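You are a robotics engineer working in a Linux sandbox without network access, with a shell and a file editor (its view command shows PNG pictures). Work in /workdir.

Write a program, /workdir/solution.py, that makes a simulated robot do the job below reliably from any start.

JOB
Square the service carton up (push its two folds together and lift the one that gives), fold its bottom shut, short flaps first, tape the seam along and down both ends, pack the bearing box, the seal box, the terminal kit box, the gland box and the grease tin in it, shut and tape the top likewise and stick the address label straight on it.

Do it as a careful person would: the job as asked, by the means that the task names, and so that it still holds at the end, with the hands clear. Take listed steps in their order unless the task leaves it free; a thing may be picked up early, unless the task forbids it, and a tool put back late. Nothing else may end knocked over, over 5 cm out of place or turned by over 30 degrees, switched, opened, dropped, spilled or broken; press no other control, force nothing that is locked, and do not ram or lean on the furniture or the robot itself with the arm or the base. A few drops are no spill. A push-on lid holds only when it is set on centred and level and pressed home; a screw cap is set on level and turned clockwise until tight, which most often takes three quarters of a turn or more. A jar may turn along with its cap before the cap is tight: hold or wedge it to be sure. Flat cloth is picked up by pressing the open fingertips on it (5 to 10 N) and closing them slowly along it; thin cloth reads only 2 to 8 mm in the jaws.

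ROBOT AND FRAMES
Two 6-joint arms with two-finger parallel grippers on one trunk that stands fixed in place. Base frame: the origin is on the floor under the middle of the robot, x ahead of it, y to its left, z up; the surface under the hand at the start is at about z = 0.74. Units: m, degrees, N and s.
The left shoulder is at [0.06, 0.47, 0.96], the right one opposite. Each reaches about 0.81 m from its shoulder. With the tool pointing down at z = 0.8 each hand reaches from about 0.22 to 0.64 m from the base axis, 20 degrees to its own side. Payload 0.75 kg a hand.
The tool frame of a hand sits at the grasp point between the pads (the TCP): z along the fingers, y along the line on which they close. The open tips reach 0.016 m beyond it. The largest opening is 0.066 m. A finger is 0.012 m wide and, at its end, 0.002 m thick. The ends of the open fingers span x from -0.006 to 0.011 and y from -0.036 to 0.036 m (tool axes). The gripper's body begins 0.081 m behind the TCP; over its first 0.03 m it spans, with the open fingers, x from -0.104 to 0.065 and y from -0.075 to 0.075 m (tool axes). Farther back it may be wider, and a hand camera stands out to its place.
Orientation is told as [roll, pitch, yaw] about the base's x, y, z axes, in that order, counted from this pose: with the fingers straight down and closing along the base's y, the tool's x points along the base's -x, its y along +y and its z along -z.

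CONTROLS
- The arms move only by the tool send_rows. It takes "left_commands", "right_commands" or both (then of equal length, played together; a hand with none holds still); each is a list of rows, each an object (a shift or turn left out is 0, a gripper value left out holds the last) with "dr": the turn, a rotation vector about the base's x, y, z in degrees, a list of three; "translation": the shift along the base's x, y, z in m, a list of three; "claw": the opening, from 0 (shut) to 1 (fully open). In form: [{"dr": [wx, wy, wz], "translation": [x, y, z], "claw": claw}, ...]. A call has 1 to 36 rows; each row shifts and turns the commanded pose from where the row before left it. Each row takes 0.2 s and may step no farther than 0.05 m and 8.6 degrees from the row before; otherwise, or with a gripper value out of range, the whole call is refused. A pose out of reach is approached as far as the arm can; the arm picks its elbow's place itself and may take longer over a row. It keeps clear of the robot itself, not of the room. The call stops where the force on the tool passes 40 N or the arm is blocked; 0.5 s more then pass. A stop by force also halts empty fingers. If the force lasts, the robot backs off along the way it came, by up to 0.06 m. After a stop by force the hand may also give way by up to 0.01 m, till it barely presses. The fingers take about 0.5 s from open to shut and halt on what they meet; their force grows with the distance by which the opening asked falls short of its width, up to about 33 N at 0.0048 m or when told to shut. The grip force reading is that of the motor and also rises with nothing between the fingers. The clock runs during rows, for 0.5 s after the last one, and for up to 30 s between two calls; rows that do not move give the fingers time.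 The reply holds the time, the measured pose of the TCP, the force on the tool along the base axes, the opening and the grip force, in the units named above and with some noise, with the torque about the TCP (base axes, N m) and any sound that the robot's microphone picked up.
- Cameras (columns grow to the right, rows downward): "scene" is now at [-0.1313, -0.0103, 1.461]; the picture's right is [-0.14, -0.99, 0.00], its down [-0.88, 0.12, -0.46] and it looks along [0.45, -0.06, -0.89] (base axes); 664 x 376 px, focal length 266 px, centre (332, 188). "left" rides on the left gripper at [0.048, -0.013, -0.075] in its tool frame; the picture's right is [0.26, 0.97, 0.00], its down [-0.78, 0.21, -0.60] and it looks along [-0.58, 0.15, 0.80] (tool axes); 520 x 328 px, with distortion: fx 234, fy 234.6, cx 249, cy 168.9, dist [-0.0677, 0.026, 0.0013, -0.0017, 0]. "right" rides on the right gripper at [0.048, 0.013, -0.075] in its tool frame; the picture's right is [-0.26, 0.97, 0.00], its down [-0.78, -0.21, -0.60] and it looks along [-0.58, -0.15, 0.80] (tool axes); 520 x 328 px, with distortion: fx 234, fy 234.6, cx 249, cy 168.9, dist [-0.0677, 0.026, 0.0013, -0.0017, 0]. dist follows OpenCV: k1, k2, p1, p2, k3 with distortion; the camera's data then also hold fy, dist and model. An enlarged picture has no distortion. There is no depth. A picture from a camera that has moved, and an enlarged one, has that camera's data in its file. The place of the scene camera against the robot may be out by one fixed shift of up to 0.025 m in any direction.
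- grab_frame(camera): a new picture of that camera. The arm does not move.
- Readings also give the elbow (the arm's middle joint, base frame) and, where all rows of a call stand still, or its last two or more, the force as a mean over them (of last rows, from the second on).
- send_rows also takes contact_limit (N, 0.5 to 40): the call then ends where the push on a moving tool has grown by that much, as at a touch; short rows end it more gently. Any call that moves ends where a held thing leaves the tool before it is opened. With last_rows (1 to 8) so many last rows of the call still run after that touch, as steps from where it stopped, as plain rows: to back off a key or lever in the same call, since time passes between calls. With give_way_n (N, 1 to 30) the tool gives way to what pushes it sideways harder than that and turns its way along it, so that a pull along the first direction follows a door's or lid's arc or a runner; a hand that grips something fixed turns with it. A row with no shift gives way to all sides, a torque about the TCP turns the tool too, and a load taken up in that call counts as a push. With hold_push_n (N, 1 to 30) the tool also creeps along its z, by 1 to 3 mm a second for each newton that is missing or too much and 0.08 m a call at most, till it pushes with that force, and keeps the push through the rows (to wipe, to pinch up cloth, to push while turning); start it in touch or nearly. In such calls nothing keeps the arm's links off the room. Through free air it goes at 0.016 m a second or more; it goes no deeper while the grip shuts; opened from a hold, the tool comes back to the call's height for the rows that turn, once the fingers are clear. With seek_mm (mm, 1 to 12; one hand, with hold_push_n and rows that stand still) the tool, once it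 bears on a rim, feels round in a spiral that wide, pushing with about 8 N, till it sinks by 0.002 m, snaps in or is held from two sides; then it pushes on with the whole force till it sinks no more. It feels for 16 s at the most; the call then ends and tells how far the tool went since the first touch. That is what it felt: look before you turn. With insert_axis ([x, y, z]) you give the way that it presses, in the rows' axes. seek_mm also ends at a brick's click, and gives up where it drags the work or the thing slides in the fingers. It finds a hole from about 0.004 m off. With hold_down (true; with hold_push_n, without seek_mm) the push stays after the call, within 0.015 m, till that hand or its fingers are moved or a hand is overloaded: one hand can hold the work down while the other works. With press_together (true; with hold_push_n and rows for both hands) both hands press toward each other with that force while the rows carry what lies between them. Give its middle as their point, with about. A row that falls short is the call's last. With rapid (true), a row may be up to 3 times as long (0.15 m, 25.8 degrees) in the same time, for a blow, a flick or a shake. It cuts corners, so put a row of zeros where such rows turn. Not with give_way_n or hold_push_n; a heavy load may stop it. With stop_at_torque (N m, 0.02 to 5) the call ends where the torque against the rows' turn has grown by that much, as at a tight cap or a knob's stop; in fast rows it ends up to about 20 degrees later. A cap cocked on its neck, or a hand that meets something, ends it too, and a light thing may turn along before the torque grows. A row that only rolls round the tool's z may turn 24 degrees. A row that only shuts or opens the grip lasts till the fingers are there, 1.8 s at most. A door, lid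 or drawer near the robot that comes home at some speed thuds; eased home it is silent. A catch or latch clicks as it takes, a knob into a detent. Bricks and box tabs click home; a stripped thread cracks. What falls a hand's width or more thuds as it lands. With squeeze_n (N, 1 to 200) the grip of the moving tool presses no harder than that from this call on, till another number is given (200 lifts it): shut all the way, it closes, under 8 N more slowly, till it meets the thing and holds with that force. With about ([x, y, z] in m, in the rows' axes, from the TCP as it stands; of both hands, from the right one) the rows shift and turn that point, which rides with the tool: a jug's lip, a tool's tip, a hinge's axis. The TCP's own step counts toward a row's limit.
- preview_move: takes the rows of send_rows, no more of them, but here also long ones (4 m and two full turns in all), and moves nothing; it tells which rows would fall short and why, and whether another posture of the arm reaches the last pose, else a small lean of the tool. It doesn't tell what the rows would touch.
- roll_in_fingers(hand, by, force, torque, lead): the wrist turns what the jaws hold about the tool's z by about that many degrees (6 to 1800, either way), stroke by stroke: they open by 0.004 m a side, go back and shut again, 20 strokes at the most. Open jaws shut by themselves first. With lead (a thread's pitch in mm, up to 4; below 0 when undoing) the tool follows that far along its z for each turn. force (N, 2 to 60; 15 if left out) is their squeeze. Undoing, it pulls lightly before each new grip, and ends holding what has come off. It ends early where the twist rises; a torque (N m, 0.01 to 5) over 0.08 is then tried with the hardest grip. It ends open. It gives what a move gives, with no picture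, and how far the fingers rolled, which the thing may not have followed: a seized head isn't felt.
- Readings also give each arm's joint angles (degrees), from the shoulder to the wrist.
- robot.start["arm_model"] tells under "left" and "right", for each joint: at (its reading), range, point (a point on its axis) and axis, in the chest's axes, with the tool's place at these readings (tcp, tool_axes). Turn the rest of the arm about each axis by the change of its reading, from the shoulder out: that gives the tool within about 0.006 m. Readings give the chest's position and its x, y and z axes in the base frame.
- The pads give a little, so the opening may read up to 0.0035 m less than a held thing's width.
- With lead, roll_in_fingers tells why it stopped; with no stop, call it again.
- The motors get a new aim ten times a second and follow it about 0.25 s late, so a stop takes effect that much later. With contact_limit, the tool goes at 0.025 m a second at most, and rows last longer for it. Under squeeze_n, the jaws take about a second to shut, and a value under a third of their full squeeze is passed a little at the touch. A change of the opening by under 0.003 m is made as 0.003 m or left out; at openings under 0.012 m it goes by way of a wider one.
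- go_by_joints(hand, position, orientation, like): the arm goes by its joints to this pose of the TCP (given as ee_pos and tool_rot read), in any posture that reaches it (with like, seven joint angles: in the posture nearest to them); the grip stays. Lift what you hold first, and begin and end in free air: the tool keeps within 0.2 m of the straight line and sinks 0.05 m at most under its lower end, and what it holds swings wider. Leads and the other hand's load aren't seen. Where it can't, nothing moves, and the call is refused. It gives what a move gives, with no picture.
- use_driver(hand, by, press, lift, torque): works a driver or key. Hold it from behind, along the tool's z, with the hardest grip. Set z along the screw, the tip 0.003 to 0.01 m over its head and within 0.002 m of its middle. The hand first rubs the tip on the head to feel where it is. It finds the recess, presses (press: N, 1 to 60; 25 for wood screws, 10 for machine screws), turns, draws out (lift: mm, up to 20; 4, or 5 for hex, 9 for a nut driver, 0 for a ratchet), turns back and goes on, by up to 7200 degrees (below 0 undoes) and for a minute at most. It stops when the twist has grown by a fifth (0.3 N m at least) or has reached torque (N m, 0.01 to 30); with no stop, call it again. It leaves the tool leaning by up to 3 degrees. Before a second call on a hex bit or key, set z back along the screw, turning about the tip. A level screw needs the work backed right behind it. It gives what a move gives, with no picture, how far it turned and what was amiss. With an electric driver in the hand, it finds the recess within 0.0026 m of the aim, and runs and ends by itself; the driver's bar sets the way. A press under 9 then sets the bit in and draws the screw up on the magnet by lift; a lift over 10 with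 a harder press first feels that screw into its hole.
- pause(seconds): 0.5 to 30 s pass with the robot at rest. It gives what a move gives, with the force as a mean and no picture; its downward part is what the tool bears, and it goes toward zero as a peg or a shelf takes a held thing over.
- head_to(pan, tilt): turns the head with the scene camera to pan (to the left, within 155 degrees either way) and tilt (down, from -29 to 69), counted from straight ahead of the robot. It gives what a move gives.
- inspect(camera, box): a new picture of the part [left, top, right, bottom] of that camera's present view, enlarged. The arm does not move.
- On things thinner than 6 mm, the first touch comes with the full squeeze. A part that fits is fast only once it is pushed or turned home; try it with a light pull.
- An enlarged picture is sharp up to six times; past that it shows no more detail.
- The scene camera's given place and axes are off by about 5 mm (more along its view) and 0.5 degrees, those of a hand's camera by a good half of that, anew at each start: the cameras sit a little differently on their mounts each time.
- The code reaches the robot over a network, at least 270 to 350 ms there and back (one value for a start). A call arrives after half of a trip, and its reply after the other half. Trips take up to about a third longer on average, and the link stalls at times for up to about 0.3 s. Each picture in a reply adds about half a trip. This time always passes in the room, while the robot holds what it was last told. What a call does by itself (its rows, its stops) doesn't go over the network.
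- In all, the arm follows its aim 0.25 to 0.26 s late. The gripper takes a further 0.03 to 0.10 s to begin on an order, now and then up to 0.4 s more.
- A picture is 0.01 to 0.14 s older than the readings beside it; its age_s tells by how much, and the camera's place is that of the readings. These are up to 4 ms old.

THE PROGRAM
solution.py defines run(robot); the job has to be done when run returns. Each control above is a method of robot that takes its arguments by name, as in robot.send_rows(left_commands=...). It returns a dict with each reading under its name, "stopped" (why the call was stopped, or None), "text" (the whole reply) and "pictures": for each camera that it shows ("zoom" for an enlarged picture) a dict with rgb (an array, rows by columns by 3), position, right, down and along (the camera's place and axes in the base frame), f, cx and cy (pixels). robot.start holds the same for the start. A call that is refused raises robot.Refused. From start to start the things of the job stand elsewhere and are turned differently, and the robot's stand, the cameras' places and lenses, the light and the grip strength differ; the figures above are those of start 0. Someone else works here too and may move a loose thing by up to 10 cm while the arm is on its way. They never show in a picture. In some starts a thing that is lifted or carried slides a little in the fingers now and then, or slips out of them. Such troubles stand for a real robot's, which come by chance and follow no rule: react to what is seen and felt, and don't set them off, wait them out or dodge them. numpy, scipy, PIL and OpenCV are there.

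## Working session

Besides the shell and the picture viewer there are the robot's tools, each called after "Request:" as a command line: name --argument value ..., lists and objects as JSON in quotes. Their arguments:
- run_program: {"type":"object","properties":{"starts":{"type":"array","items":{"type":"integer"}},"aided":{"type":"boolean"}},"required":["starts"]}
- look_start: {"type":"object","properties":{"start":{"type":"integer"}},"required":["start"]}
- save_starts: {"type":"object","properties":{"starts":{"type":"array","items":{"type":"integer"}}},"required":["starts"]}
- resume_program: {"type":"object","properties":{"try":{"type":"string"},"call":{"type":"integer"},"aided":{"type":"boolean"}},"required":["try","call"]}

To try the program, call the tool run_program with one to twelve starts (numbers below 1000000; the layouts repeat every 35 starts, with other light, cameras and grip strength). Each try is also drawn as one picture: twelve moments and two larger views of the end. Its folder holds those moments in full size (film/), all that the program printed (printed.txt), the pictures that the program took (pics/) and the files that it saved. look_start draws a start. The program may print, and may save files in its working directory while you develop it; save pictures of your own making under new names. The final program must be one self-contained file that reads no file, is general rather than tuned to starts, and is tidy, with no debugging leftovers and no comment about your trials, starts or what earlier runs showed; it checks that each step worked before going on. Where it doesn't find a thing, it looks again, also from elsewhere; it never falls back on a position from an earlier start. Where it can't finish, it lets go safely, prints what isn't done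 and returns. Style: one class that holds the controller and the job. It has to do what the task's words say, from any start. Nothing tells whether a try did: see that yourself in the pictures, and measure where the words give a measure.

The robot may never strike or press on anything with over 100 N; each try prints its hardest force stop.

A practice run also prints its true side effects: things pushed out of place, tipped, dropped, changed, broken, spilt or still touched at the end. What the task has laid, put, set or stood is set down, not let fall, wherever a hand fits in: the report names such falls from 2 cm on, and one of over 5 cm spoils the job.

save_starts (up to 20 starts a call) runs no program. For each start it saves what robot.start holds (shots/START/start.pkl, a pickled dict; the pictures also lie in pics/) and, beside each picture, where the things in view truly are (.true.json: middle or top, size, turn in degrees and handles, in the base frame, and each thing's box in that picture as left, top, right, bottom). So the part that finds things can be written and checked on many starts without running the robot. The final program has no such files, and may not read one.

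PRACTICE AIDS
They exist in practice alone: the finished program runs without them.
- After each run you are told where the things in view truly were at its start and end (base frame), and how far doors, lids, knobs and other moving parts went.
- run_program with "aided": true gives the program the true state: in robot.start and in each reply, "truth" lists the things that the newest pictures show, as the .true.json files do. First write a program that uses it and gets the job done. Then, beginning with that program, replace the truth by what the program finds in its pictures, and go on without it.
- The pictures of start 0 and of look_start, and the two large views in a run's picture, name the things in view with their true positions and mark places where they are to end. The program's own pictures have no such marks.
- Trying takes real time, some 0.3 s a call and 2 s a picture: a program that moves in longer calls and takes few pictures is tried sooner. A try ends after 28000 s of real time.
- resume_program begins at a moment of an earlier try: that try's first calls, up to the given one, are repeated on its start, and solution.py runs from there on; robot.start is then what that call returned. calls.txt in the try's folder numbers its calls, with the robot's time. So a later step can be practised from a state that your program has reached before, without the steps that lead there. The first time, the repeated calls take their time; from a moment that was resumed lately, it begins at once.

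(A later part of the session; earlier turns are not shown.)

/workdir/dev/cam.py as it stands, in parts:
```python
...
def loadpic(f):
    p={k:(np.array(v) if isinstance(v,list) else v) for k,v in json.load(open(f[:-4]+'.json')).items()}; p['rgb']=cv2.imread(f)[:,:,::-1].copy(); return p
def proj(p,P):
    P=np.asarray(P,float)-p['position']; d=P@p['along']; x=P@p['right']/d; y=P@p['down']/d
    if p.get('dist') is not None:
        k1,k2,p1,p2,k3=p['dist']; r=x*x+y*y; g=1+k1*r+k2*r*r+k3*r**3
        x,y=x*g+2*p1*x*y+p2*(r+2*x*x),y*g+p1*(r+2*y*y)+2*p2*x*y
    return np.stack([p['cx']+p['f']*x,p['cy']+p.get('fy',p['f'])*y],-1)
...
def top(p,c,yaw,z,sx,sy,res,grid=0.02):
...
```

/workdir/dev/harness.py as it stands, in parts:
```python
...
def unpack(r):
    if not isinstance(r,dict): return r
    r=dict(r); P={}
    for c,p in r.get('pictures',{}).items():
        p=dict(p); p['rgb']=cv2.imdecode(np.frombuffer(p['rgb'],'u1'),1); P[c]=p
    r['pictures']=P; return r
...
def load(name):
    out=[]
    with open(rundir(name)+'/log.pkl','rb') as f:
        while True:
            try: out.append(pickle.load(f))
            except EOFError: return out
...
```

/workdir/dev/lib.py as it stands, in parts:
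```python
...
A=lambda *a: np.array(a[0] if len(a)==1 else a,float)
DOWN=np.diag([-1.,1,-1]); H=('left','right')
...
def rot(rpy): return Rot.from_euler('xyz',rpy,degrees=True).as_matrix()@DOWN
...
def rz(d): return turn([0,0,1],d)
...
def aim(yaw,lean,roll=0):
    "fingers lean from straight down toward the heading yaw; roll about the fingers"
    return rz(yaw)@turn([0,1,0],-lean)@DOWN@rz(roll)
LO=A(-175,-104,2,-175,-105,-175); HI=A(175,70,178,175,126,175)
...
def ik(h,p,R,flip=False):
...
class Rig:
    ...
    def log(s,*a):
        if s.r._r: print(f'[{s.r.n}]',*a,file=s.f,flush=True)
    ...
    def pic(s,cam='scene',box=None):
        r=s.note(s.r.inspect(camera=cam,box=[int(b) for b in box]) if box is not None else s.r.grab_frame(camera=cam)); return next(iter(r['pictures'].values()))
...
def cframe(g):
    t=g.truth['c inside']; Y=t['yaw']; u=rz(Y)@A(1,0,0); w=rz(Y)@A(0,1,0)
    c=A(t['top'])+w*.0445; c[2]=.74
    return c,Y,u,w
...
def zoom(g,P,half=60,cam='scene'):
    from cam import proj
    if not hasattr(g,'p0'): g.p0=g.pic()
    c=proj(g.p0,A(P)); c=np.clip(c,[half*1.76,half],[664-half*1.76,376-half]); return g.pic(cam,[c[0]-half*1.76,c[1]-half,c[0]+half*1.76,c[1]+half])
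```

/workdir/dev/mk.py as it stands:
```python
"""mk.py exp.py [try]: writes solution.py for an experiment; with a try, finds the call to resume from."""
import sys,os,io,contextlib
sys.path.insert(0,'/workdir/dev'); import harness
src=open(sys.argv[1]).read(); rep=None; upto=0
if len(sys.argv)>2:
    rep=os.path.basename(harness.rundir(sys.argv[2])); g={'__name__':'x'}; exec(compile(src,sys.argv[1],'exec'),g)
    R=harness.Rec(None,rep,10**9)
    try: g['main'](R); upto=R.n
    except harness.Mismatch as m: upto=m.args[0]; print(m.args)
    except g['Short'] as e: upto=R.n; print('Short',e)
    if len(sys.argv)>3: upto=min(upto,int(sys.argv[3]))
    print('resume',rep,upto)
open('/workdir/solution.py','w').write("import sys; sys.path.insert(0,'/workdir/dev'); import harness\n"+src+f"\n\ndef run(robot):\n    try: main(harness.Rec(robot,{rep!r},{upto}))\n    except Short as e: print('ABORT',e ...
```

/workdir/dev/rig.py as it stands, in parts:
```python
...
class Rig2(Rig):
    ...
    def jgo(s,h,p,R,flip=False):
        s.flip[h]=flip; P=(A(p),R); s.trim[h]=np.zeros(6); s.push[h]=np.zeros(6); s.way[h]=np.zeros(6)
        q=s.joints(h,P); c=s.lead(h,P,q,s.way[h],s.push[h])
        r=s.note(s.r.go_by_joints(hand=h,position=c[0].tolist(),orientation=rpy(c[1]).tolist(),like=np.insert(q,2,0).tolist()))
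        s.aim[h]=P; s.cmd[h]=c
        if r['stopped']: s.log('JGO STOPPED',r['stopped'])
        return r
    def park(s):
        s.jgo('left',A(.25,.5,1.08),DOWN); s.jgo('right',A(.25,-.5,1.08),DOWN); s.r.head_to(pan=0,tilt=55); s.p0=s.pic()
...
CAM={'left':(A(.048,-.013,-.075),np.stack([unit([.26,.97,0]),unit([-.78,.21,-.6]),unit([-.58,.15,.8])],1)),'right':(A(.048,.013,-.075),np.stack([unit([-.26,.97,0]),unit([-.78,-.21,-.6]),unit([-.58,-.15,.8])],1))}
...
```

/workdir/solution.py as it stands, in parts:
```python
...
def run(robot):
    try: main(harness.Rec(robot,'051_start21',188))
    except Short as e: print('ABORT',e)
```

View /workdir/dev/v.png

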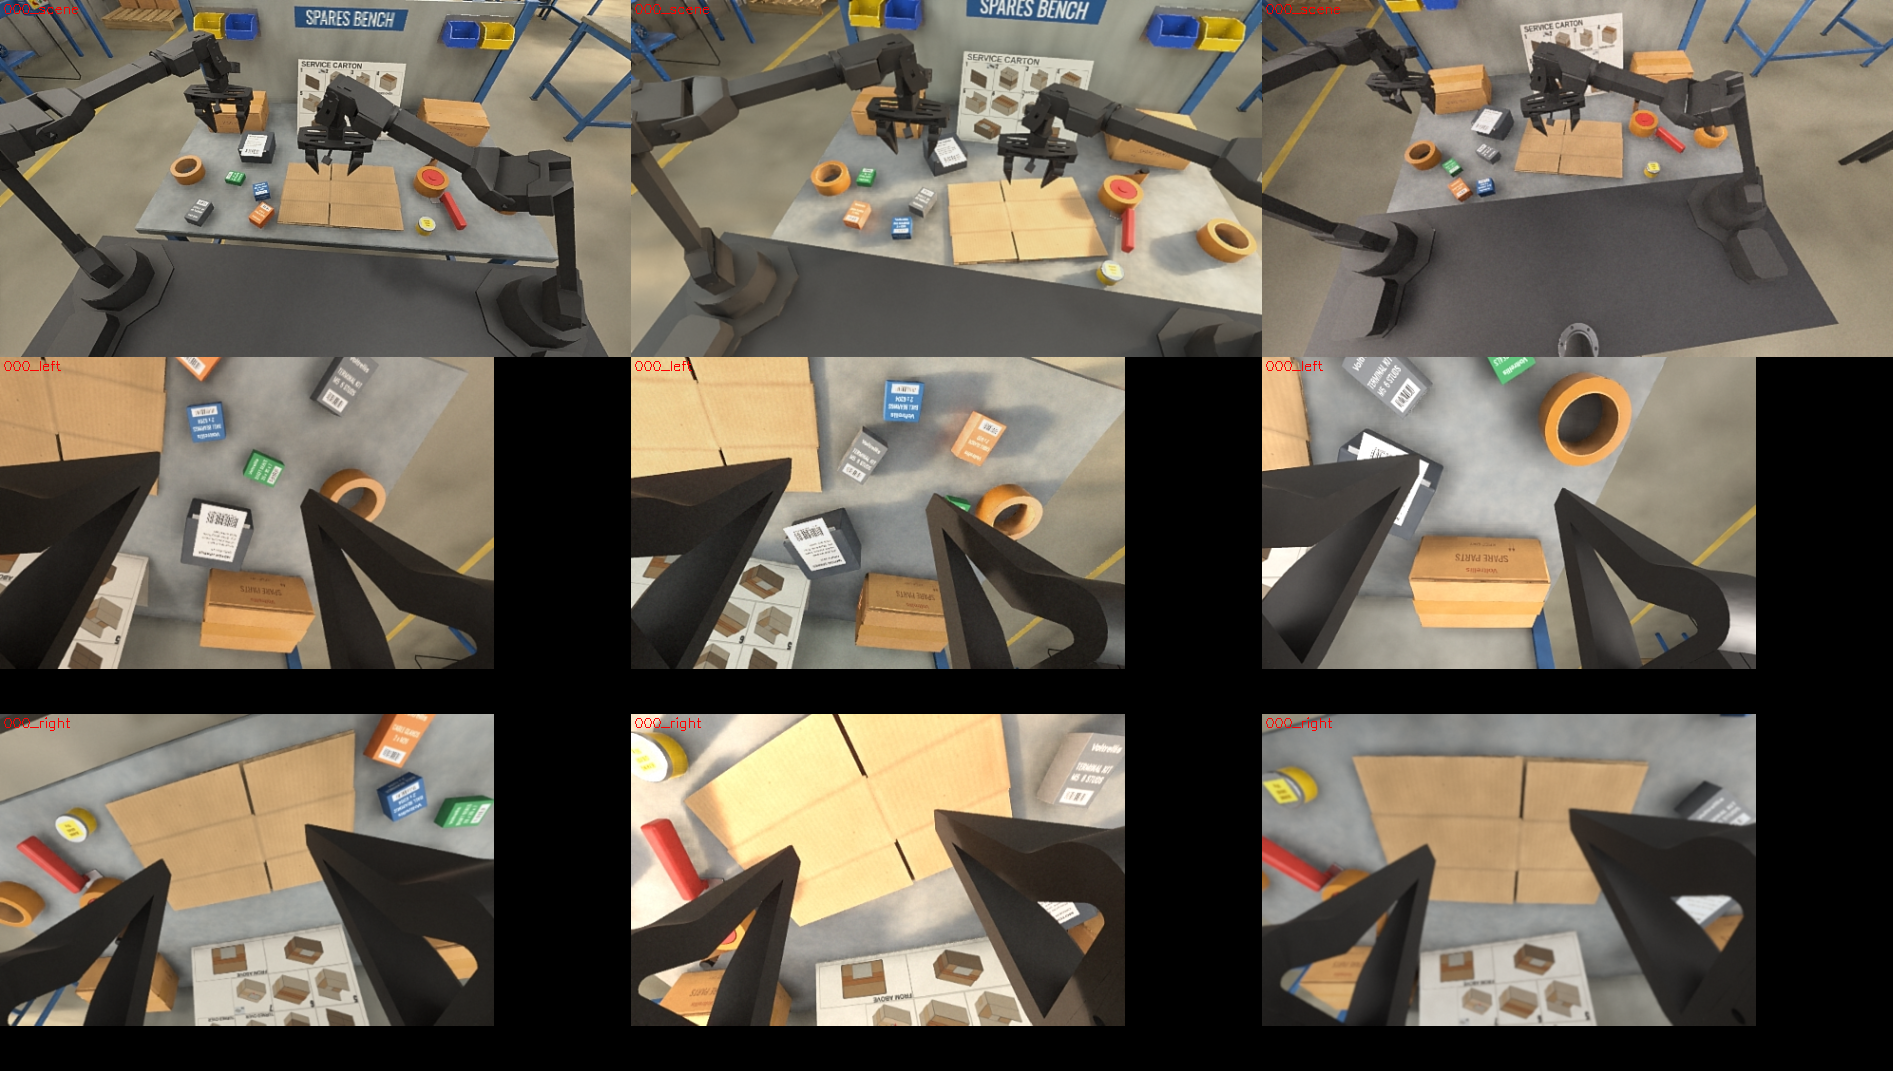

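```bash
cd /workdir; cat > dev/boxfit.py <<'E'
import sys; sys.path.insert(0,'/workdir/dev')
from lib import *; from cam import *; import pickle
from scipy.optimize import least_squares
def corners(t):
    s=A(t['size'])/2; return A(t['centre'])+np.array([[a,b,c] for a in(-1,1) for b in(-1,1) for c in(-1,1)])*s@rz(t['yaw']).T
def moved(p,x):
    p=dict(p); R=Rot.from_rotvec(x[3:],degrees=True).as_matrix(); p['position']=p['position']+x[:3]*1e-3
    for k in('right','down','along'): p[k]=R@p[k]
    return p
for s in range(25):
    out=f'{s:2d}'
    for c in ('left','right','scene'):
        p=loadpic(f'shots/{s}/pics/000_{c}.png'); T=[t for t in json.load(open(f'shots/{s}/pics/000_{c}.true.json'))['things'] if 'box' in t and 'size' in t and 'centre' in t and t['name'] in('service carton','bearing box','seal box','terminal kit box','gland box','address label')]
        H_,W_=p['rgb'].shape[:2]
        def res(x):
            q=moved(p,x); r=[]
            for t in T:
                uv=proj(q,corners(t)); b=A(t['box']); ok=(b[0]>0)&(b[1]>0)&(b[2]<W_)&(b[3]<H_)
                if ok: r+=list(np.r_[uv.min(0),uv.max(0)]-b)
            return np.r_[r,x[:3]/30,x[3:]/8]
        o=least_squares(res,np.zeros(6),loss='soft_l1'); n=(len(o.fun)-6)//4
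        out+=f' | {c[0]} n{n} '+' '.join('%5.1f'%v for v in o.x)+' r%.1f'%np.sqrt(np.mean(o.fun[:-6]**2)) if n>=2 else ' |'+' '*46
    print(out, 'f',p['f'])
E
python3 dev/boxfit.py
```

```text
 0 | l n2   6.9  -1.8  -4.6   2.9  -2.3   0.1 r0.2 |                                               | s n5  11.2   4.5   0.4  -0.2   1.2  -0.1 r0.2 f 265.7
 1 | l n4   7.1  72.9   9.0 -10.3   1.1  -3.8 r2.7 |                                               | s n5  -4.3  -5.5  -4.4  -0.5   0.8   0.1 r0.3 f 245.8
 2 | l n4   2.2  12.6  -6.3   4.1  -0.9  -7.4 r0.4 |                                               | s n5   1.1   1.2 -16.0  -0.4  -0.3  -0.0 r0.3 f 270.9
 3 | l n6  13.0  22.0  15.9  -4.2   3.5  -1.4 r7.9 |                                               | s n5   6.4  -1.5 -25.6  -0.5   0.0   0.1 r1.0 f 305.7
 4 | l n4  41.3 195.9 -43.8 -34.0   7.9 -10.0 r14.9 |                                               | s n5 -11.3   6.9   6.5   0.0   0.4  -0.2 r0.8 f 282.6
 5 | l n4   4.5  -1.7   6.1  -2.2   2.2   0.5 r0.5 | r n3 -17.7   5.7  30.7  -1.0   1.4  -1.5 r6.0 | s n5  -2.6  -6.5   1.2  -0.1   0.6  -0.2 r0.2 f 261.9
 6 | l n4  33.8 273.5 -40.9 -40.8   3.7  -7.7 r12.8 | r n3  -5.0 -26.1 -13.2   4.0  -0.0  -0.9 r11.0 | s n5  -2.1   6.4 -15.2   0.1   0.7  -0.1 r0.3 f 242.4
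 7 | l n6  16.4  33.0  12.5  -4.7   2.1  -3.0 r5.0 |                                               | s n5  -2.9  -2.8 -17.5   0.1  -0.1   0.3 r0.4 f 250.0
 8 | l n3  -9.5  38.1 -23.8  -5.1  -3.4  -6.7 r8.1 | r n3 -70.9 -26.0   4.8   4.8  -3.8  -3.7 r14.2 | s n5   6.7   0.4  -1.6  -0.0   0.3  -0.1 r0.4 f 292.5
 9 | l n5   0.5  58.6   8.1 -10.8   0.7  -2.1 r6.8 |                                               | s n5  -5.1   3.2 -14.9  -0.5   0.1  -0.2 r0.3 f 263.5
10 |                                               |                                               | s n5  -1.7  -3.4  -5.9   0.1   0.3   0.1 r0.5 f 265.8
11 | l n3   6.0   6.0   8.4  -4.2   4.5   2.9 r0.3 |                                               | s n5   6.3   1.1  -4.6  -0.6   0.6   0.0 r1.7 f 305.6
12 | l n2  77.9 142.2  -7.6 -25.4  15.4  -7.2 r25.5 |                                               | s n5   2.6   2.2  -2.8  -0.3   0.8  -0.1 r0.3 f 231.2
13 | l n3  -0.6   6.5   5.2  -4.9   0.4  -0.6 r0.3 |                                               | s n5   2.0   0.2 -10.1  -0.0  -0.2  -0.3 r0.3 f 249.5
14 | l n6   3.2  68.5  27.4 -10.9   3.1  -3.0 r2.0 |                                               | s n5  14.4   0.5   3.5  -0.7   1.0   0.2 r0.4 f 232.4
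15 | l n6  66.7 166.4   9.2 -27.1  10.1  -6.4 r15.2 |                                               | s n5   8.8  -5.6  -5.8  -0.2   0.3   0.1 r0.3 f 300.7
16 | l n5 -10.8  61.3   6.5 -10.1  -2.1   0.0 r2.6 | r n2  12.8   5.6  44.2   1.4   3.6  -3.2 r20.3 | s n5   2.5   6.7 -11.2  -0.6  -0.2  -0.1 r0.3 f 303.9
17 |                                               |                                               | s n5  14.4   9.6 -27.8  -0.3   0.9   0.0 r0.4 f 307.6
18 | l n3  -0.2  -8.3  -1.1   1.2   0.7  -1.3 r3.0 | r n2   3.0 -12.6  18.3  -4.1   1.1   2.5 r17.8 | s n5  14.3   2.8  -8.3  -0.1   0.9   0.4 r0.3 f 241.3
19 | l n5   6.9   3.2   4.3  -0.7   3.6   1.8 r0.4 | r n3 -54.1  26.6  10.7  -3.4  -7.3  -0.1 r13.1 | s n5   2.3   5.5  -0.4  -0.3   0.9   0.4 r0.3 f 242.2
20 | l n6  41.4  76.0  44.3  -9.1   7.0  -3.3 r25.9 | r n2 -10.9  14.3   5.6  -3.1  -1.9   1.1 r26.8 | s n5  12.1   6.3 -14.4  -0.4   0.8  -0.5 r0.4 f 244.1
21 | l n4  -2.3  91.9  -0.1 -12.1   2.4  -4.5 r3.0 |                                               | s n5  -1.6  -0.8   5.2  -0.9   0.9  -0.3 r0.4 f 269.9
22 | l n4   4.7   7.2   1.5   1.3   2.3  -2.4 r0.3 |                                               | s n5   4.7  -3.4  -8.1   0.1  -0.1   0.1 r0.3 f 287.2
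23 | l n2   2.7   2.9   1.3  -0.3   1.3  -0.3 r0.2 |                                               | s n5  -0.5   2.3  -9.1  -0.4   0.2   0.0 r0.4 f 268.3
24 | l n5  -4.4  47.8   7.0  -5.6  -0.8  -4.6 r4.6 |                                               | s n5   4.4   4.1 -12.1  -0.2   0.2   0.3 r0.4 f 236.1
```

```bash
cd /workdir; cat > dev/c1.py <<'E'
from rig import *
def outline(c,Y,n=12):
    t=np.linspace(0,1,n,endpoint=False)[:,None]; K=A([[-.12,-.137],[.29,-.137],[.29,.137],[-.12,.137]])
    P=np.concatenate([K[i]+(K[(i+1)%4]-K[i])*t for i in range(4)]); return c+np.c_[P,np.full(len(P),.008)]@rz(Y).T
def campic(h,P):
    o,M=CAM[h]; M=P[1]@M; return dict(position=P[0]+P[1]@o,right=M[:,0],down=M[:,1],along=M[:,2],f=234,cx=249,cy=169)
def seen(h,P,O):
    p=campic(h,P); uv=proj(p,O); ok=((O-p['position'])@p['along']>.05)&(uv[:,0]>10)&(uv[:,0]<510)&(uv[:,1]>10)&(uv[:,1]<318)
    x,y=uv.T
    if h=='right': x=498-x
    return ok&~((y>95)&(x<170-(y-105)*.5))&~((y>135)&(x>315+(y-135)*.2))
def poses(h,c,Y,n,seed):
    rng=np.random.default_rng(seed); O=outline(c,Y); out=[]; s=1 if h=='left' else -1
    while len(out)<n:
        R=aim(rng.uniform(-180,180),rng.uniform(0,95),rng.uniform(-180,180)); p=A(rng.uniform(.22,.56),s*rng.uniform(-.15,.4),rng.uniform(.9,1.12)); flip=rng.random()<.15
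        q=ik(h,p,R,flip)
        if q is None or (q<LO+10).any() or (q>HI-10).any() or abs(q[4])<12 or q[2]<45: continue
        if min((p+R@A(o))[2] for o in ((-.115,0,-.13),(.065,0,-.08),(0,.075,-.09),(0,-.075,-.09),(0,0,-.24)))<.92: continue
        v=seen(h,(p,R),O).reshape(4,-1).sum(1)
        if v.min()>=4 and v.sum()>=30: out.append((p,R,flip,q))
    order=[out.pop(0)]
    while out: order.append(out.pop(int(np.argmin([np.abs(o[3]-order[-1][3]).sum() for o in out]))))
    return order
def main(robot):
    g=Rig2(robot); g.park(); c,Y,u,w=cframe(g); zoom(g,c+u*.085,55)
    for h in H:
        for p,R,flip,q in poses(h,c,Y,36,1):
            try: g.jgo(h,p,R,flip)
            except robot.Refused as e: g.log('refused',str(e)[:80]); continue
            robot.pause(seconds=.5); g.pic(h)
        g.jgo(h,A(.25,.5 if h=='left' else -.5,1.08),DOWN)
if __name__=='__main__':
    for h in H:
        P=poses(h,A(.44,.035,.74),-90,36,1); print(np.array([np.r_[p[3],np.degrees(np.arccos(-p[1][2,2]))] for p in P]).round().astype(int)[::3])
E
cd dev; time python3 c1.py; cd ..; python3 dev/mk.py dev/c1.py
```

```text
[[ -15  -10  136  100   63   84   82]
 [  48   10   80   25   70   50   31]
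 [  48    9   82    3   97  -12    9]
 [  34   -4   88   12   92   12   12]
 [  32    9   72    6  108  -62   11]
 [  37    8  100   -3   64  -99    9]
 [   4    1  101   29   45 -148   41]
 [  18  -10  112   23   81  -69   22]
 [  41  -23  124   24   24 -164   58]
 [  -2  -31  153   89   61   42   75]
 [  40   12   89   37   34  143   53]
 [  20    3  101 -138  -38   12   50]]
[[  72   19   91  -39   95  -11   45]
 [  61    4   86    6   77   12   15]
 [  68   24   65   -2   92   50    3]
 [  20    6   94   30   61  146   34]
 [  14  -15  126   71   44   90   62]
 [   9   18   94   62   82   47   62]
 [   0   -6  127   39   80  -29   41]
 [  22   15  100   -3   62  -87    4]
 [  31   28   46  -15  105  -88   15]
 [   5   -4   95   21   90 -128   21]
 [  32  -25  142  -36   20  -60   47]
 [   9    5  101 -115  -88 -133   65]]
real	0m0.944s
user	0m1.097s
sys	0m0.040s
```

Request:
run_program --starts '[21,3,12]' --aided true

```text
start 21: the program ran to its end; ended at 299 s after 221 calls; force stops 0; side effects: none; picture: runs/057_start21/film.png
truly, at the start (base frame, m): service carton middle [0.44, 0.035, 0.742], turned -90.0 degrees; bearing box middle [0.418, 0.226, 0.757], turned -71.0 degrees; service carton inside top [0.395, 0.035, 0.828], turned -90.0 degrees; seal box middle [0.474, 0.336, 0.752], turned 170.0 degrees; terminal kit box middle [0.316, 0.41, 0.758], turned 76.0 degrees; gland box middle [0.322, 0.205, 0.756], turned 61.0 degrees; grease tin middle [0.32, -0.32, 0.758], turned -90.0 degrees; address label middle [0.59, 0.28, 0.815], turned -90.0 degrees; service carton front bottom flap middle [0.346, 0.035, 0.742], turned to 0.0 degrees (shut 90.0, open 0.0); service carton left bottom flap middle [0.35, 0.07,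 0.749], turned to 0.0 degrees (shut 90.0, open 0.0); service carton back bottom flap middle [0.346, -0.135, 0.752], turned to 0.0 degrees (shut 90.0, open 0.0); service carton left wall middle [0.44, 0.07, 0.749], turned to 2.0 degrees (shut 90.0, open 0.0); service carton back wall middle [0.44, -0.135, 0.752], turned to 178.0 degrees (shut 90.0, open 0.0); label feeder middle [0.616, 0.28, 0.777], turned -90.0 degrees; service carton left top flap middle [0.53, 0.07, 0.749], turned to 0.0 degrees (shut 90.0, open 0.0); service carton front top flap middle [0.534, 0.035, 0.742], turned to 0.0 degrees (shut 90.0, open 0.0)
truly, at the end (base frame, m): service carton middle [0.44, 0.035, 0.742], turned -90.0 degrees; bearing box middle [0.418, 0.226, 0.757], turned -71.0 degrees; service carton inside top [0.395, 0.035, 0.828], turned -90.0 degrees; seal box middle [0.474, 0.336, 0.752], turned 170.0 degrees; terminal kit box middle [0.316, 0.41, 0.758], turned 76.0 degrees; gland box middle [0.322, 0.205, 0.756], turned 61.0 degrees; grease tin middle [0.32, -0.32, 0.758], turned -90.0 degrees; address label middle [0.59, 0.28, 0.815], turned -90.0 degrees; parcel tape roll middle [0.45, -0.615, 0.764], turned -90.0 degrees; parcel tape roll middle [0.49, 0.515, 0.764], turned -90.0 degrees; red tape gun middle [0.464, -0.386, 0.769], turned 10.0 degrees
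truly, parts that move: service carton front bottom flap turns from 90 (shut) to 0 (open) degrees: 0 at the start, 0 to 0 on the way, 0 at the end; service carton left bottom flap turns from 90 (shut) to 0 (open) degrees: 0 at the start, 0 to 0 on the way, 0 at the end; service carton back bottom flap turns from 90 (shut) to 0 (open) degrees: 0 at the start, 0 to 0 on the way, 0 at the end; service carton left wall turns from 90 (shut) to 0 (open) degrees: 2 at the start, 2 to 2 on the way, 2 at the end; service carton back wall turns from 90 (shut) to 0 (open) degrees: 178 at the start, 178 to 178 on the way, 178 at the end; service carton left top flap turns from 90 (shut) to 0 (open) degrees: 0 at the start, 0 to 0 on the way, 0 at the end; service carton front top flap turns from 90 (shut) to 0 (open) degrees: 0 at the start, 0 to 0 on the way, 0 at the end; service carton right bottom flap turns from 90 (shut) to 0 (open) degrees: -0 at the start, -0 to -0 on the way, -0 at the end

start 3: the program ran to its end; ended at 282 s after 223 calls; force stops 0; side effects: none; picture: runs/057_start3/film.png
truly, at the start (base frame, m): service carton middle [0.383, -0.044, 0.742], turned -78.0 degrees; bearing box middle [0.301, 0.198, 0.757], turned -79.0 degrees; service carton inside top [0.34, -0.054, 0.828], turned -78.0 degrees; seal box middle [0.471, 0.362, 0.752], turned 91.0 degrees; terminal kit box middle [0.399, 0.159, 0.758], turned 70.0 degrees; gland box middle [0.325, 0.336, 0.756], turned -97.0 degrees; grease tin middle [0.258, -0.345, 0.758], turned -90.0 degrees; address label middle [0.568, 0.11, 0.815], turned -59.0 degrees; service carton front bottom flap middle [0.292, -0.064, 0.742], turned to 0.0 degrees (shut 90.0, open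 0.0); service carton left bottom flap middle [0.288, -0.029, 0.749], turned to 0.0 degrees (shut 90.0, open 0.0); service carton left wall middle [0.376, -0.01, 0.749], turned to 2.0 degrees (shut 90.0, open 0.0); service carton back bottom flap middle [0.328, -0.23, 0.752], turned to 0.0 degrees (shut 90.0, open 0.0); service carton back wall middle [0.42, -0.21, 0.752], turned to 178.0 degrees (shut 90.0, open 0.0); service carton front top flap middle [0.475, -0.024, 0.742], turned to 0.0 degrees (shut 90.0, open 0.0); service carton left top flap middle [0.463, 0.009, 0.749], turned to 0.0 degrees (shut 90.0, open 0.0); service carton back top flap middle [0.511, -0.19, 0.752], turned to 0.0 degrees (shut 90.0, open 0.0)
truly, at the end (base frame, m): service carton middle [0.383, -0.044, 0.742], turned -78.0 degrees; bearing box middle [0.301, 0.198, 0.757], turned -79.0 degrees; service carton inside top [0.34, -0.054, 0.828], turned -78.0 degrees; seal box middle [0.471, 0.362, 0.752], turned 91.0 degrees; terminal kit box middle [0.399, 0.159, 0.758], turned 70.0 degrees; gland box middle [0.325, 0.336, 0.756], turned -97.0 degrees; grease tin middle [0.258, -0.345, 0.758], turned -90.0 degrees; address label middle [0.568, 0.11, 0.815], turned -59.0 degrees; parcel tape roll middle [0.44, 0.465, 0.764], turned -90.0 degrees; parcel tape roll middle [0.4, -0.665, 0.764], turned -90.0 degrees; red tape gun middle [0.477, -0.42, 0.769], turned -15.0 degrees; service carton right bottom flap middle [0.339, -0.264, 0.745], turned to -0.0 degrees (shut 90.0, open 0.0); service carton back bottom flap middle [0.328, -0.23, 0.752], turned to 0.0 degrees (shut 90.0, open 0.0)
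truly, parts that move: service carton front bottom flap turns from 90 (shut) to 0 (open) degrees: 0 at the start, 0 to 0 on the way, 0 at the end; service carton left bottom flap turns from 90 (shut) to 0 (open) degrees: 0 at the start, 0 to 0 on the way, 0 at the end; service carton left wall turns from 90 (shut) to 0 (open) degrees: 2 at the start, 2 to 2 on the way, 2 at the end; service carton back bottom flap turns from 90 (shut) to 0 (open) degrees: 0 at the start, 0 to 0 on the way, 0 at the end; service carton back wall turns from 90 (shut) to 0 (open) degrees: 178 at the start, 178 to 178 on the way, 178 at the end; service carton front top flap turns from 90 (shut) to 0 (open) degrees: 0 at the start, 0 to 0 on the way, 0 at the end; service carton left top flap turns from 90 (shut) to 0 (open) degrees: 0 at the start, 0 to 0 on the way, 0 at the end; service carton back top flap turns from 90 (shut) to 0 (open) degrees: 0 at the start, 0 to 0 on the way, 0 at the end

start 12: the program ran to its end; ended at 297 s after 223 calls; force stops 0; side effects: none; picture: runs/057_start12/film.png
truly, at the start (base frame, m): service carton middle [0.446, 0.031, 0.742], turned -102.0 degrees; bearing box middle [0.272, 0.27, 0.757], turned 100.0 degrees; service carton inside top [0.403, 0.041, 0.828], turned -102.0 degrees; seal box middle [0.377, 0.403, 0.752], turned -51.0 degrees; terminal kit box middle [0.421, 0.272, 0.758], turned 141.0 degrees; gland box middle [0.274, 0.358, 0.756], turned -54.0 degrees; grease tin middle [0.269, -0.336, 0.758], turned -92.0 degrees; address label middle [0.538, 0.267, 0.815], turned -114.0 degrees; parcel tape roll middle [0.44, 0.515, 0.764], turned -90.0 degrees; service carton back bottom flap middle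 [0.318, -0.115, 0.752], turned to 0.0 degrees (shut 90.0, open 0.0); service carton front bottom flap middle [0.354, 0.051, 0.742], turned to 0.0 degrees (shut 90.0, open 0.0); service carton left bottom flap middle [0.366, 0.084, 0.749], turned to 0.0 degrees (shut 90.0, open 0.0); label feeder middle [0.562, 0.256, 0.777], turned -114.0 degrees; service carton back wall middle [0.41, -0.135, 0.752], turned to 178.0 degrees (shut 90.0, open 0.0); service carton left wall middle [0.454, 0.065, 0.749], turned to 2.0 degrees (shut 90.0, open 0.0); service carton back top flap middle [0.502, -0.155, 0.752], turned to 0.0 degrees (shut 90.0, open 0.0)
truly, at the end (base frame, m): service carton middle [0.446, 0.031, 0.742], turned -102.0 degrees; bearing box middle [0.272, 0.27, 0.757], turned 100.0 degrees; service carton inside top [0.403, 0.041, 0.828], turned -102.0 degrees; seal box middle [0.377, 0.403, 0.752], turned -51.0 degrees; terminal kit box middle [0.421, 0.272, 0.758], turned 141.0 degrees; gland box middle [0.274, 0.358, 0.756], turned -54.0 degrees; grease tin middle [0.269, -0.336, 0.758], turned -92.0 degrees; address label middle [0.538, 0.267, 0.815], turned -114.0 degrees; parcel tape roll middle [0.4, -0.615, 0.764], turned -90.0 degrees; parcel tape roll middle [0.44, 0.515, 0.764], turned -90.0 degrees; red tape gun middle [0.458, -0.386, 0.769], turned 28.0 degrees
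truly, parts that move: service carton back bottom flap turns from 90 (shut) to 0 (open) degrees: 0 at the start, 0 to 0 on the way, 0 at the end; service carton front bottom flap turns from 90 (shut) to 0 (open) degrees: 0 at the start, 0 to 0 on the way, 0 at the end; service carton left bottom flap turns from 90 (shut) to 0 (open) degrees: 0 at the start, 0 to 0 on the way, 0 at the end; service carton back wall turns from 90 (shut) to 0 (open) degrees: 178 at the start, 178 to 178 on the way, 178 at the end; service carton left wall turns from 90 (shut) to 0 (open) degrees: 2 at the start, 2 to 2 on the way, 2 at the end; service carton back top flap turns from 90 (shut) to 0 (open) degrees: 0 at the start, 0 to 0 on the way, 0 at the end; service carton front top flap turns from 90 (shut) to 0 (open) degrees: 0 at the start, 0 to 0 on the way, 0 at the end; service carton left top flap turns from 90 (shut) to 0 (open) degrees: 0 at the start, 0 to 0 on the way, 0 at the end
```

```bash
cd /workdir; cat > dev/cdata.py <<'E'
import sys; sys.path.insert(0,'/workdir/dev')
from rig import *; import harness
def data(run):
    L=harness.load(run); out=[]; truth={}; last=None
    for n,kw,r in L:
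        if isinstance(r,str): continue
        r=harness.unpack(r)
        for t in r.get('truth',[]) or []: truth.setdefault(t['name'],t)
        if 'left_ee_pos' in r: last=r
        if n in('grab_frame','inspect'):
            for c,p in r['pictures'].items():
                p={k:(A(v) if isinstance(v,(list,tuple)) else v) for k,v in p.items()}; p['cam']=c
                if c in H: p['q']=A(last[c+'_joint angles'])[[0,1,3,4,5,6]]; p['pose']=(A(last[c+'_ee_pos']),rot(last[c+'_tool_rot']))
                out.append(p)
    return out,truth
E
python3 - <<'E'
import sys; sys.path.insert(0,'/workdir/dev')
from cdata import *; from c1 import outline
ims=[]
for run in('057_start21','057_start3','057_start12'):
    D,T=data('/workdir/runs/'+run); t=T['service carton']; O=outline(A(*t['centre'][:2],.74),t['yaw'])
    if run.endswith('21'): print({k:v for k,v in D[2].items() if k!='rgb'}); z=D[1]; cv2.imwrite('dev/m0.png',top(z,A(t['centre'])+rz(t['yaw'])@A(.085,0,0),t['yaw'],.75,.24,.16,.0004,0))
    for p in D[2::18]:
        im=p['rgb'][:,:,::-1].copy()
        for x in proj(p,O): cv2.circle(im,tuple(int(v) for v in x),2,(255,0,0),-1)
        ims.append(cv2.resize(im,None,fx=.8,fy=.8))
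cv2.imwrite('dev/v.png',np.vstack([np.hstack(ims[i:i+4]) for i in(0,4,8)]))
E
```

```text
{'position': array([0.4138, 0.4628, 1.1098]), 'right': array([-0.4628, -0.5459,  0.6984]), 'down': array([-0.8659,  0.1097, -0.4881]), 'along': array([ 0.1899, -0.8307, -0.5235]), 'f': 234.0, 'cx': 249.0, 'cy': 168.9, 'fy': 234.6, 'dist': array([-0.0677,  0.026 ,  0.0013, -0.0017,  0.    ]), 'model': 'radial', 'age_s': 0.04, 'cam': 'left', 'q': array([-15. , -10.2, 135.8, 100.4,  63.5,  83.6]), 'pose': (array([0.4345, 0.3886, 1.0657]), array([[ 0.443 , -0.5968,  0.669 ],
       [ 0.2537, -0.6323, -0.732 ],
       [ 0.8599,  0.4941, -0.1287]]))}
```

View /workdir/dev/v.png

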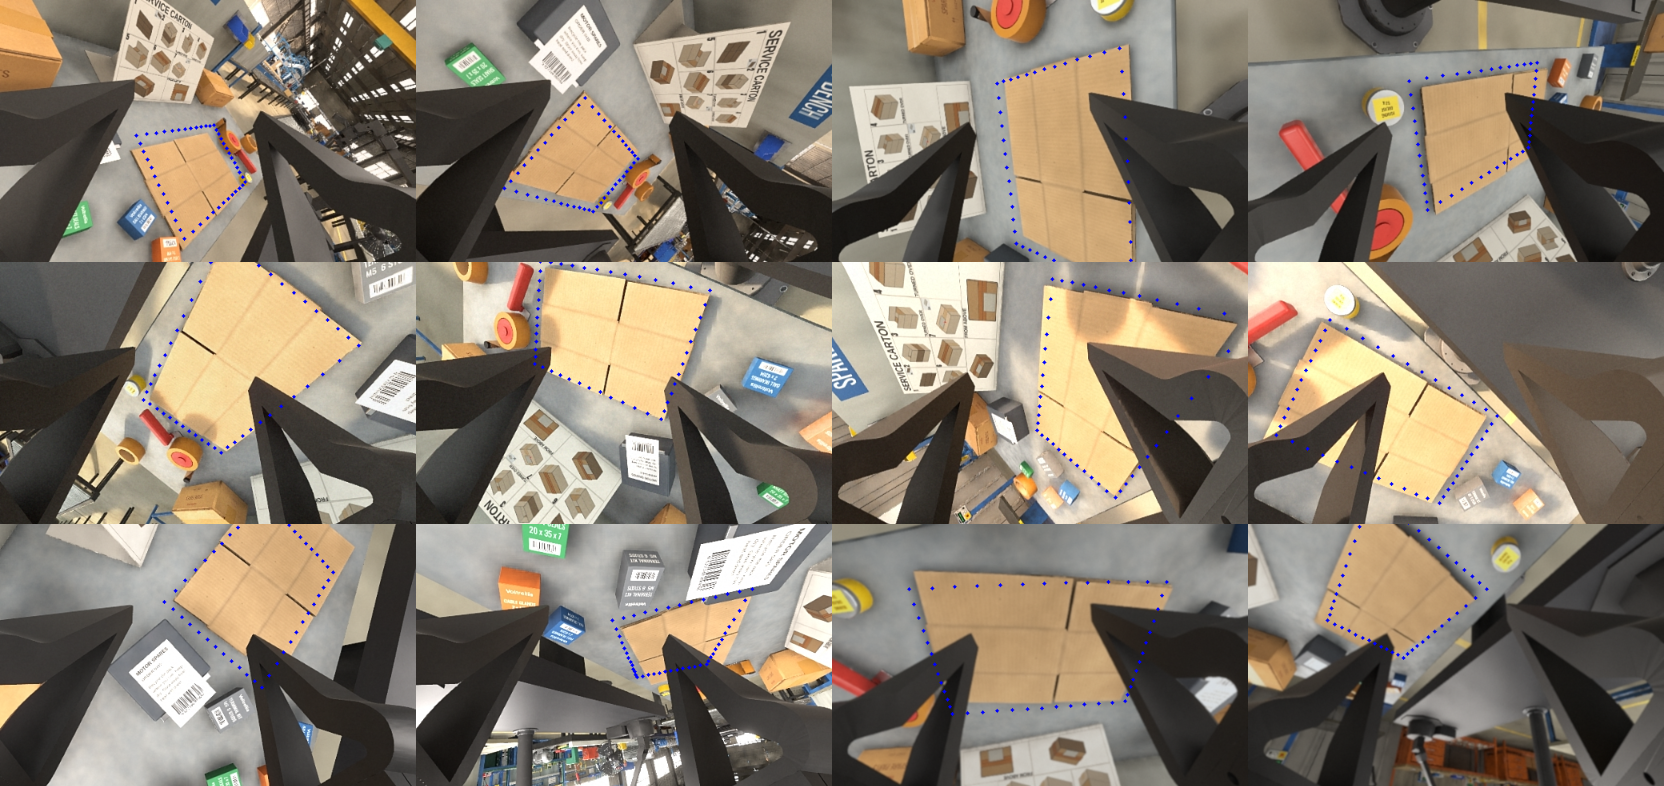

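View /workdir/dev/m0.png

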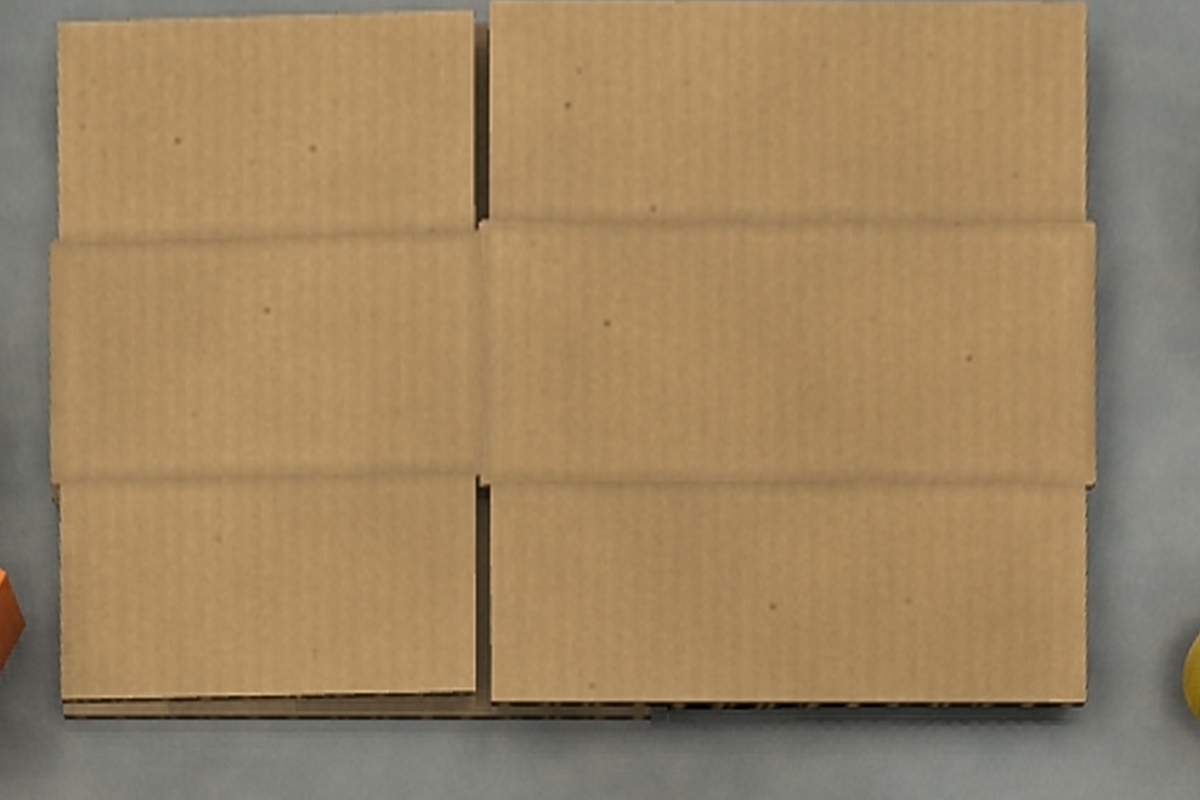

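```bash
cd /workdir; cat > dev/efit.py <<'E'
import sys; sys.path.insert(0,'/workdir/dev')
from cdata import *
from scipy.optimize import least_squares
from scipy.ndimage import gaussian_filter1d
def moved(p,x):
    p=dict(p); R=Rot.from_rotvec(x[3:],degrees=True).as_matrix(); p['position']=p['position']+x[:3]*1e-3
    for k in('right','down','along'): p[k]=R@p[k]
    return p
def flat(step=.012):
    "points on the outline of the flat carton's upper face, each with its outward direction"
    zl=lambda u:.0075+(u+.12)*.035; zr=lambda u:.0135; P=[];N=[];K=[]
    def seg(a,b,n,z,k):
        a,b=A(a),A(b); m=max(2,int(np.linalg.norm(b-a)/step))
        for t in (np.arange(m)+.5)/m: q=a+(b-a)*t; P.append([*q,z(q[0])]); N.append([*n,0]); K.append(k)
    for s in(-1,1):
        seg((-.117,s*.055),(-.117,s*.128),(-1,0),zl,0); seg((.287,s*.058),(.287,s*.132),(1,0),zr,1)
        seg((-.112,s*.134),(.042,s*.134),(0,s),zl,2); seg((.058,s*.137),(.282,s*.137),(0,s),zr,3)
    seg((-.1205,-.042),(-.1205,.042),(-1,0),zl,4); seg((.2905,-.046),(.2905,.046),(1,0),zr,5)
    return A(P),A(N),np.array(K)
def warm(p):
    im=p['rgb'].astype('f4'); return im[...,0]-im[...,2],im.max(2)
def find(p,P,N,reach,ch=None):
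    "offset in px along the outward normal at which the warm colour ends"
    W,V=ch or warm(p); uv=proj(p,P); T=np.cross(N,Z); t=proj(p,P+T*.002)-uv; t/=np.linalg.norm(t,axis=1)[:,None]
    n=np.c_[t[:,1],-t[:,0]]; n*=np.sign(((proj(p,P+N*.002)-uv)*n).sum(1))[:,None]
    s=np.arange(-reach-4,reach+4.01,.5); g=uv[:,None,None]+s[None,:,None,None]*n[:,None,None]+A(-2,-1,0,1,2)[None,None,:,None]*t[:,None,None]
    g=g.astype('f4').reshape(len(P),-1,2); get=lambda im:cv2.remap(im,g[...,0],g[...,1],cv2.INTER_LINEAR,borderValue=np.nan).reshape(len(P),len(s),5).mean(2)
    w=get(W); v=get(V); d=-gaussian_filter1d(np.nan_to_num(w),2,axis=1,order=1)*2
    out=np.roll(v,-7,1); d[~(out>.35*np.roll(v,7,1))]=0; d[:,:8]=0; d[:,-8:]=0
    k=np.clip(d.argmax(1),1,len(s)-2); i=np.arange(len(P)); a,b,c=d[i,k-1],d[i,k],d[i,k+1]
    off=s[k]+.25*(a-c)/np.minimum(a-2*b+c,-1e-6); ok=(b>5)&(a>0)&(c>0)&((P-p['position'])@p['along']>.03)
    return uv+off[:,None]*n,n,ok
def fitpose(p,P,N,x=None):
    x=np.zeros(6) if x is None else x; ch=warm(p)
    for reach,sc in((40,8),(25,4),(12,2),(6,1),(4,.6),(4,.5)):
        m,n,ok=find(moved(p,x),P,N,reach,ch)
        if ok.sum()<15: return None
        f=lambda x:np.r_[((proj(moved(p,x),P[ok])-m[ok])*n[ok]).sum(1),x[:3]/15*sc,x[3:]/5*sc]
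        o=least_squares(f,x,loss='cauchy',f_scale=sc); x=o.x
    r=o.fun[:-6]; return x,m,n,ok,r
if __name__=='__main__':
    import pickle; P0,N0,K=flat(); out={}; ims=[]
    for run in('057_start21','057_start3','057_start12'):
        D,T=data('/workdir/runs/'+run); t=T['service carton']; M=rz(t['yaw']); c=A(*t['centre'][:2],.74); P=c+P0@M.T; N=N0@M.T; out[run]=(c,t['yaw'],[])
        for i,p in enumerate(D):
            o=fitpose(p,P,N)
            if o is None: print(run,i,'fail'); continue
            x,m,n,ok,r=o; inl=np.abs(r)<1.2
            if i%6==2 or i<2: print(run,i,p['cam'],x.round(1),ok.sum(),inl.sum(),np.median(np.abs(r)).round(2))
            if i%18==2:
                im=cv2.resize(p['rgb'][:,:,::-1],None,fx=.8,fy=.8)
                for y in proj(moved(p,x),P): cv2.circle(im,tuple(int(v*.8*16) for v in y),16,(255,0,0),-1,shift=4)
                ims.append(im)
            q={k:v for k,v in p.items() if k!='rgb'}; idx=np.flatnonzero(ok)[np.abs(r)<2]; q.update(x=x,idx=idx,m=m[idx],n=n[idx],inl=inl.sum()); out[run][2].append(q)
    pickle.dump(out,open('/workdir/dev/efit.pkl','wb')); cv2.imwrite('/workdir/dev/v.png',np.vstack([np.hstack(ims[i:i+4]) for i in(0,4,8)]))
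E
time python3 dev/efit.py
```

```text
057_start21 0 scene [ 5.8 -6.  -1.9 -0.2  1.  -0.5] 98 97 0.2
057_start21 1 zoom [-10.  -10.1 -12.1  -0.1  -0.1  -0.1] 85 85 0.17
057_start21 2 left [12.1 -0.5  9.8 -2.1 -2.4 -1.2] 98 97 0.11
057_start21 8 left [10.8  8.   2.6  0.   3.6 -1.6] 87 87 0.11
057_start21 14 left [ 8.   5.  -1.6 -1.2  3.3 -1.9] 78 78 0.13
057_start21 20 left [ 6.8 -3.  -3.8 -1.9  2.  -1.6] 95 95 0.11
057_start21 26 left [10.6 -0.7 -1.6  0.1  2.6 -1.9] 82 82 0.13
057_start21 32 left [ 7.7 -0.3 -0.6 -0.1  2.4 -2.2] 73 73 0.11
057_start21 38 right [ 5.  10.  11.8 -0.3 -0.9  0.5] 71 70 0.12
057_start21 44 right [-9.1  6.5 -6.4 -0.2 -2.8 -0.5] 78 67 0.1
057_start21 50 right [-0.9 10.9  0.8 -2.1 -0.1  0.1] 77 77 0.12
057_start21 56 right [-12.1   8.1  -3.7  -2.9  -0.4  -0. ] 82 80 0.15
057_start21 62 right [-3.5  3.2  3.4 -1.6 -2.5 -0.6] 83 83 0.14
057_start21 68 right [-1.1  6.1  3.  -0.6 -1.5  1.1] 82 82 0.08
057_start3 0 scene [ 17.4  -0.8 -23.4  -0.1   0.8  -0.8] 98 98 0.16
057_start3 1 zoom [ -2.1 -12.1 -31.1   0.4  -0.4  -0.1] 76 75 0.17
057_start3 2 left [ 3.8  5.   3.6 -1.5  0.4 -1.4] 82 81 0.12
057_start3 8 left [ 3.6  0.8  3.  -0.6  0.5 -1.2] 76 76 0.09
057_start3 14 left [ 37.8 -67.5  35.3   7.8   3.1  -2.4] 68 50 0.41
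057_start3 20 left [-0.9  3.8  4.2 -1.3  0.  -1.3] 87 87 0.12
057_start3 26 left [-5.   2.6 -0.8 -1.  -1.6  2.3] 84 82 0.16
057_start3 32 left [ 5.  -1.2  2.9  0.1  1.5 -1.3] 87 87 0.12
057_start3 38 right [-2.3 -4.7 -3.9  0.4  1.3 -1.3] 82 77 0.18
057_start3 44 right [-1.6 -3.4 -1.8  1.5  1.9  0.6] 80 80 0.17
057_start3 50 right [ 4.7 -4.2  4.7  1.7  2.6  0.4] 73 71 0.1
057_start3 56 right [ 6.9 -4.2  6.5  2.   2.8  0.5] 84 83 0.13
057_start3 62 right [ 5.6 -3.8  2.3  1.8 -0.  -0.1] 77 77 0.22
057_start3 68 right [ 0.1  2.7  3.8  2.7 -0.6 -0.9] 84 79 0.13
057_start12 0 scene [  5.7  -8.5 -16.7   0.8   0.6  -0.3] 98 98 0.17
057_start12 1 zoom [ -4.5  -4.2 -21.6   0.3  -0.1  -0. ] 87 79 0.14
057_start12 2 left [-14.3 -12.5   2.8   3.9  -5.4  -3.7] 60 60 0.17
057_start12 8 left [ 4.6  0.3 -1.8 -1.3 -3.8 -6.2] 90 88 0.2
057_start12 14 left [ 7.6 -0.5 -1.6 -1.  -4.7 -6.9] 81 76 0.22
057_start12 20 left [46.3  8.1 14.   2.5  2.8 -5.7] 70 63 0.11
057_start12 26 left [ -0.4 -13.1   4.    6.8  -1.8  -2.4] 76 76 0.11
057_start12 32 left [-15.9 -11.6   7.4   2.9  -6.8  -3.5] 75 75 0.1
057_start12 38 right [ 4.   1.2 -1.4 -3.1 -1.7  3.4] 72 65 0.21
057_start12 44 right [-0.6  5.3 -3.  -1.7 -1.7  4.6] 74 74 0.14
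057_start12 50 right [ 1.9  3.1 -2.9 -3.5 -2.1  3.1] 63 62 0.11
057_start12 56 right [10.8  4.8  4.3 -2.8  0.5  4.3] 80 80 0.1
057_start12 62 right [ 1.5  7.2 -3.3 -4.8 -1.   0.7] 89 89 0.17
057_start12 68 right [-0.   4.8  1.  -1.1 -1.3  4.3] 63 63 0.11
real	0m21.031s
user	0m20.913s
sys	0m0.248s
```

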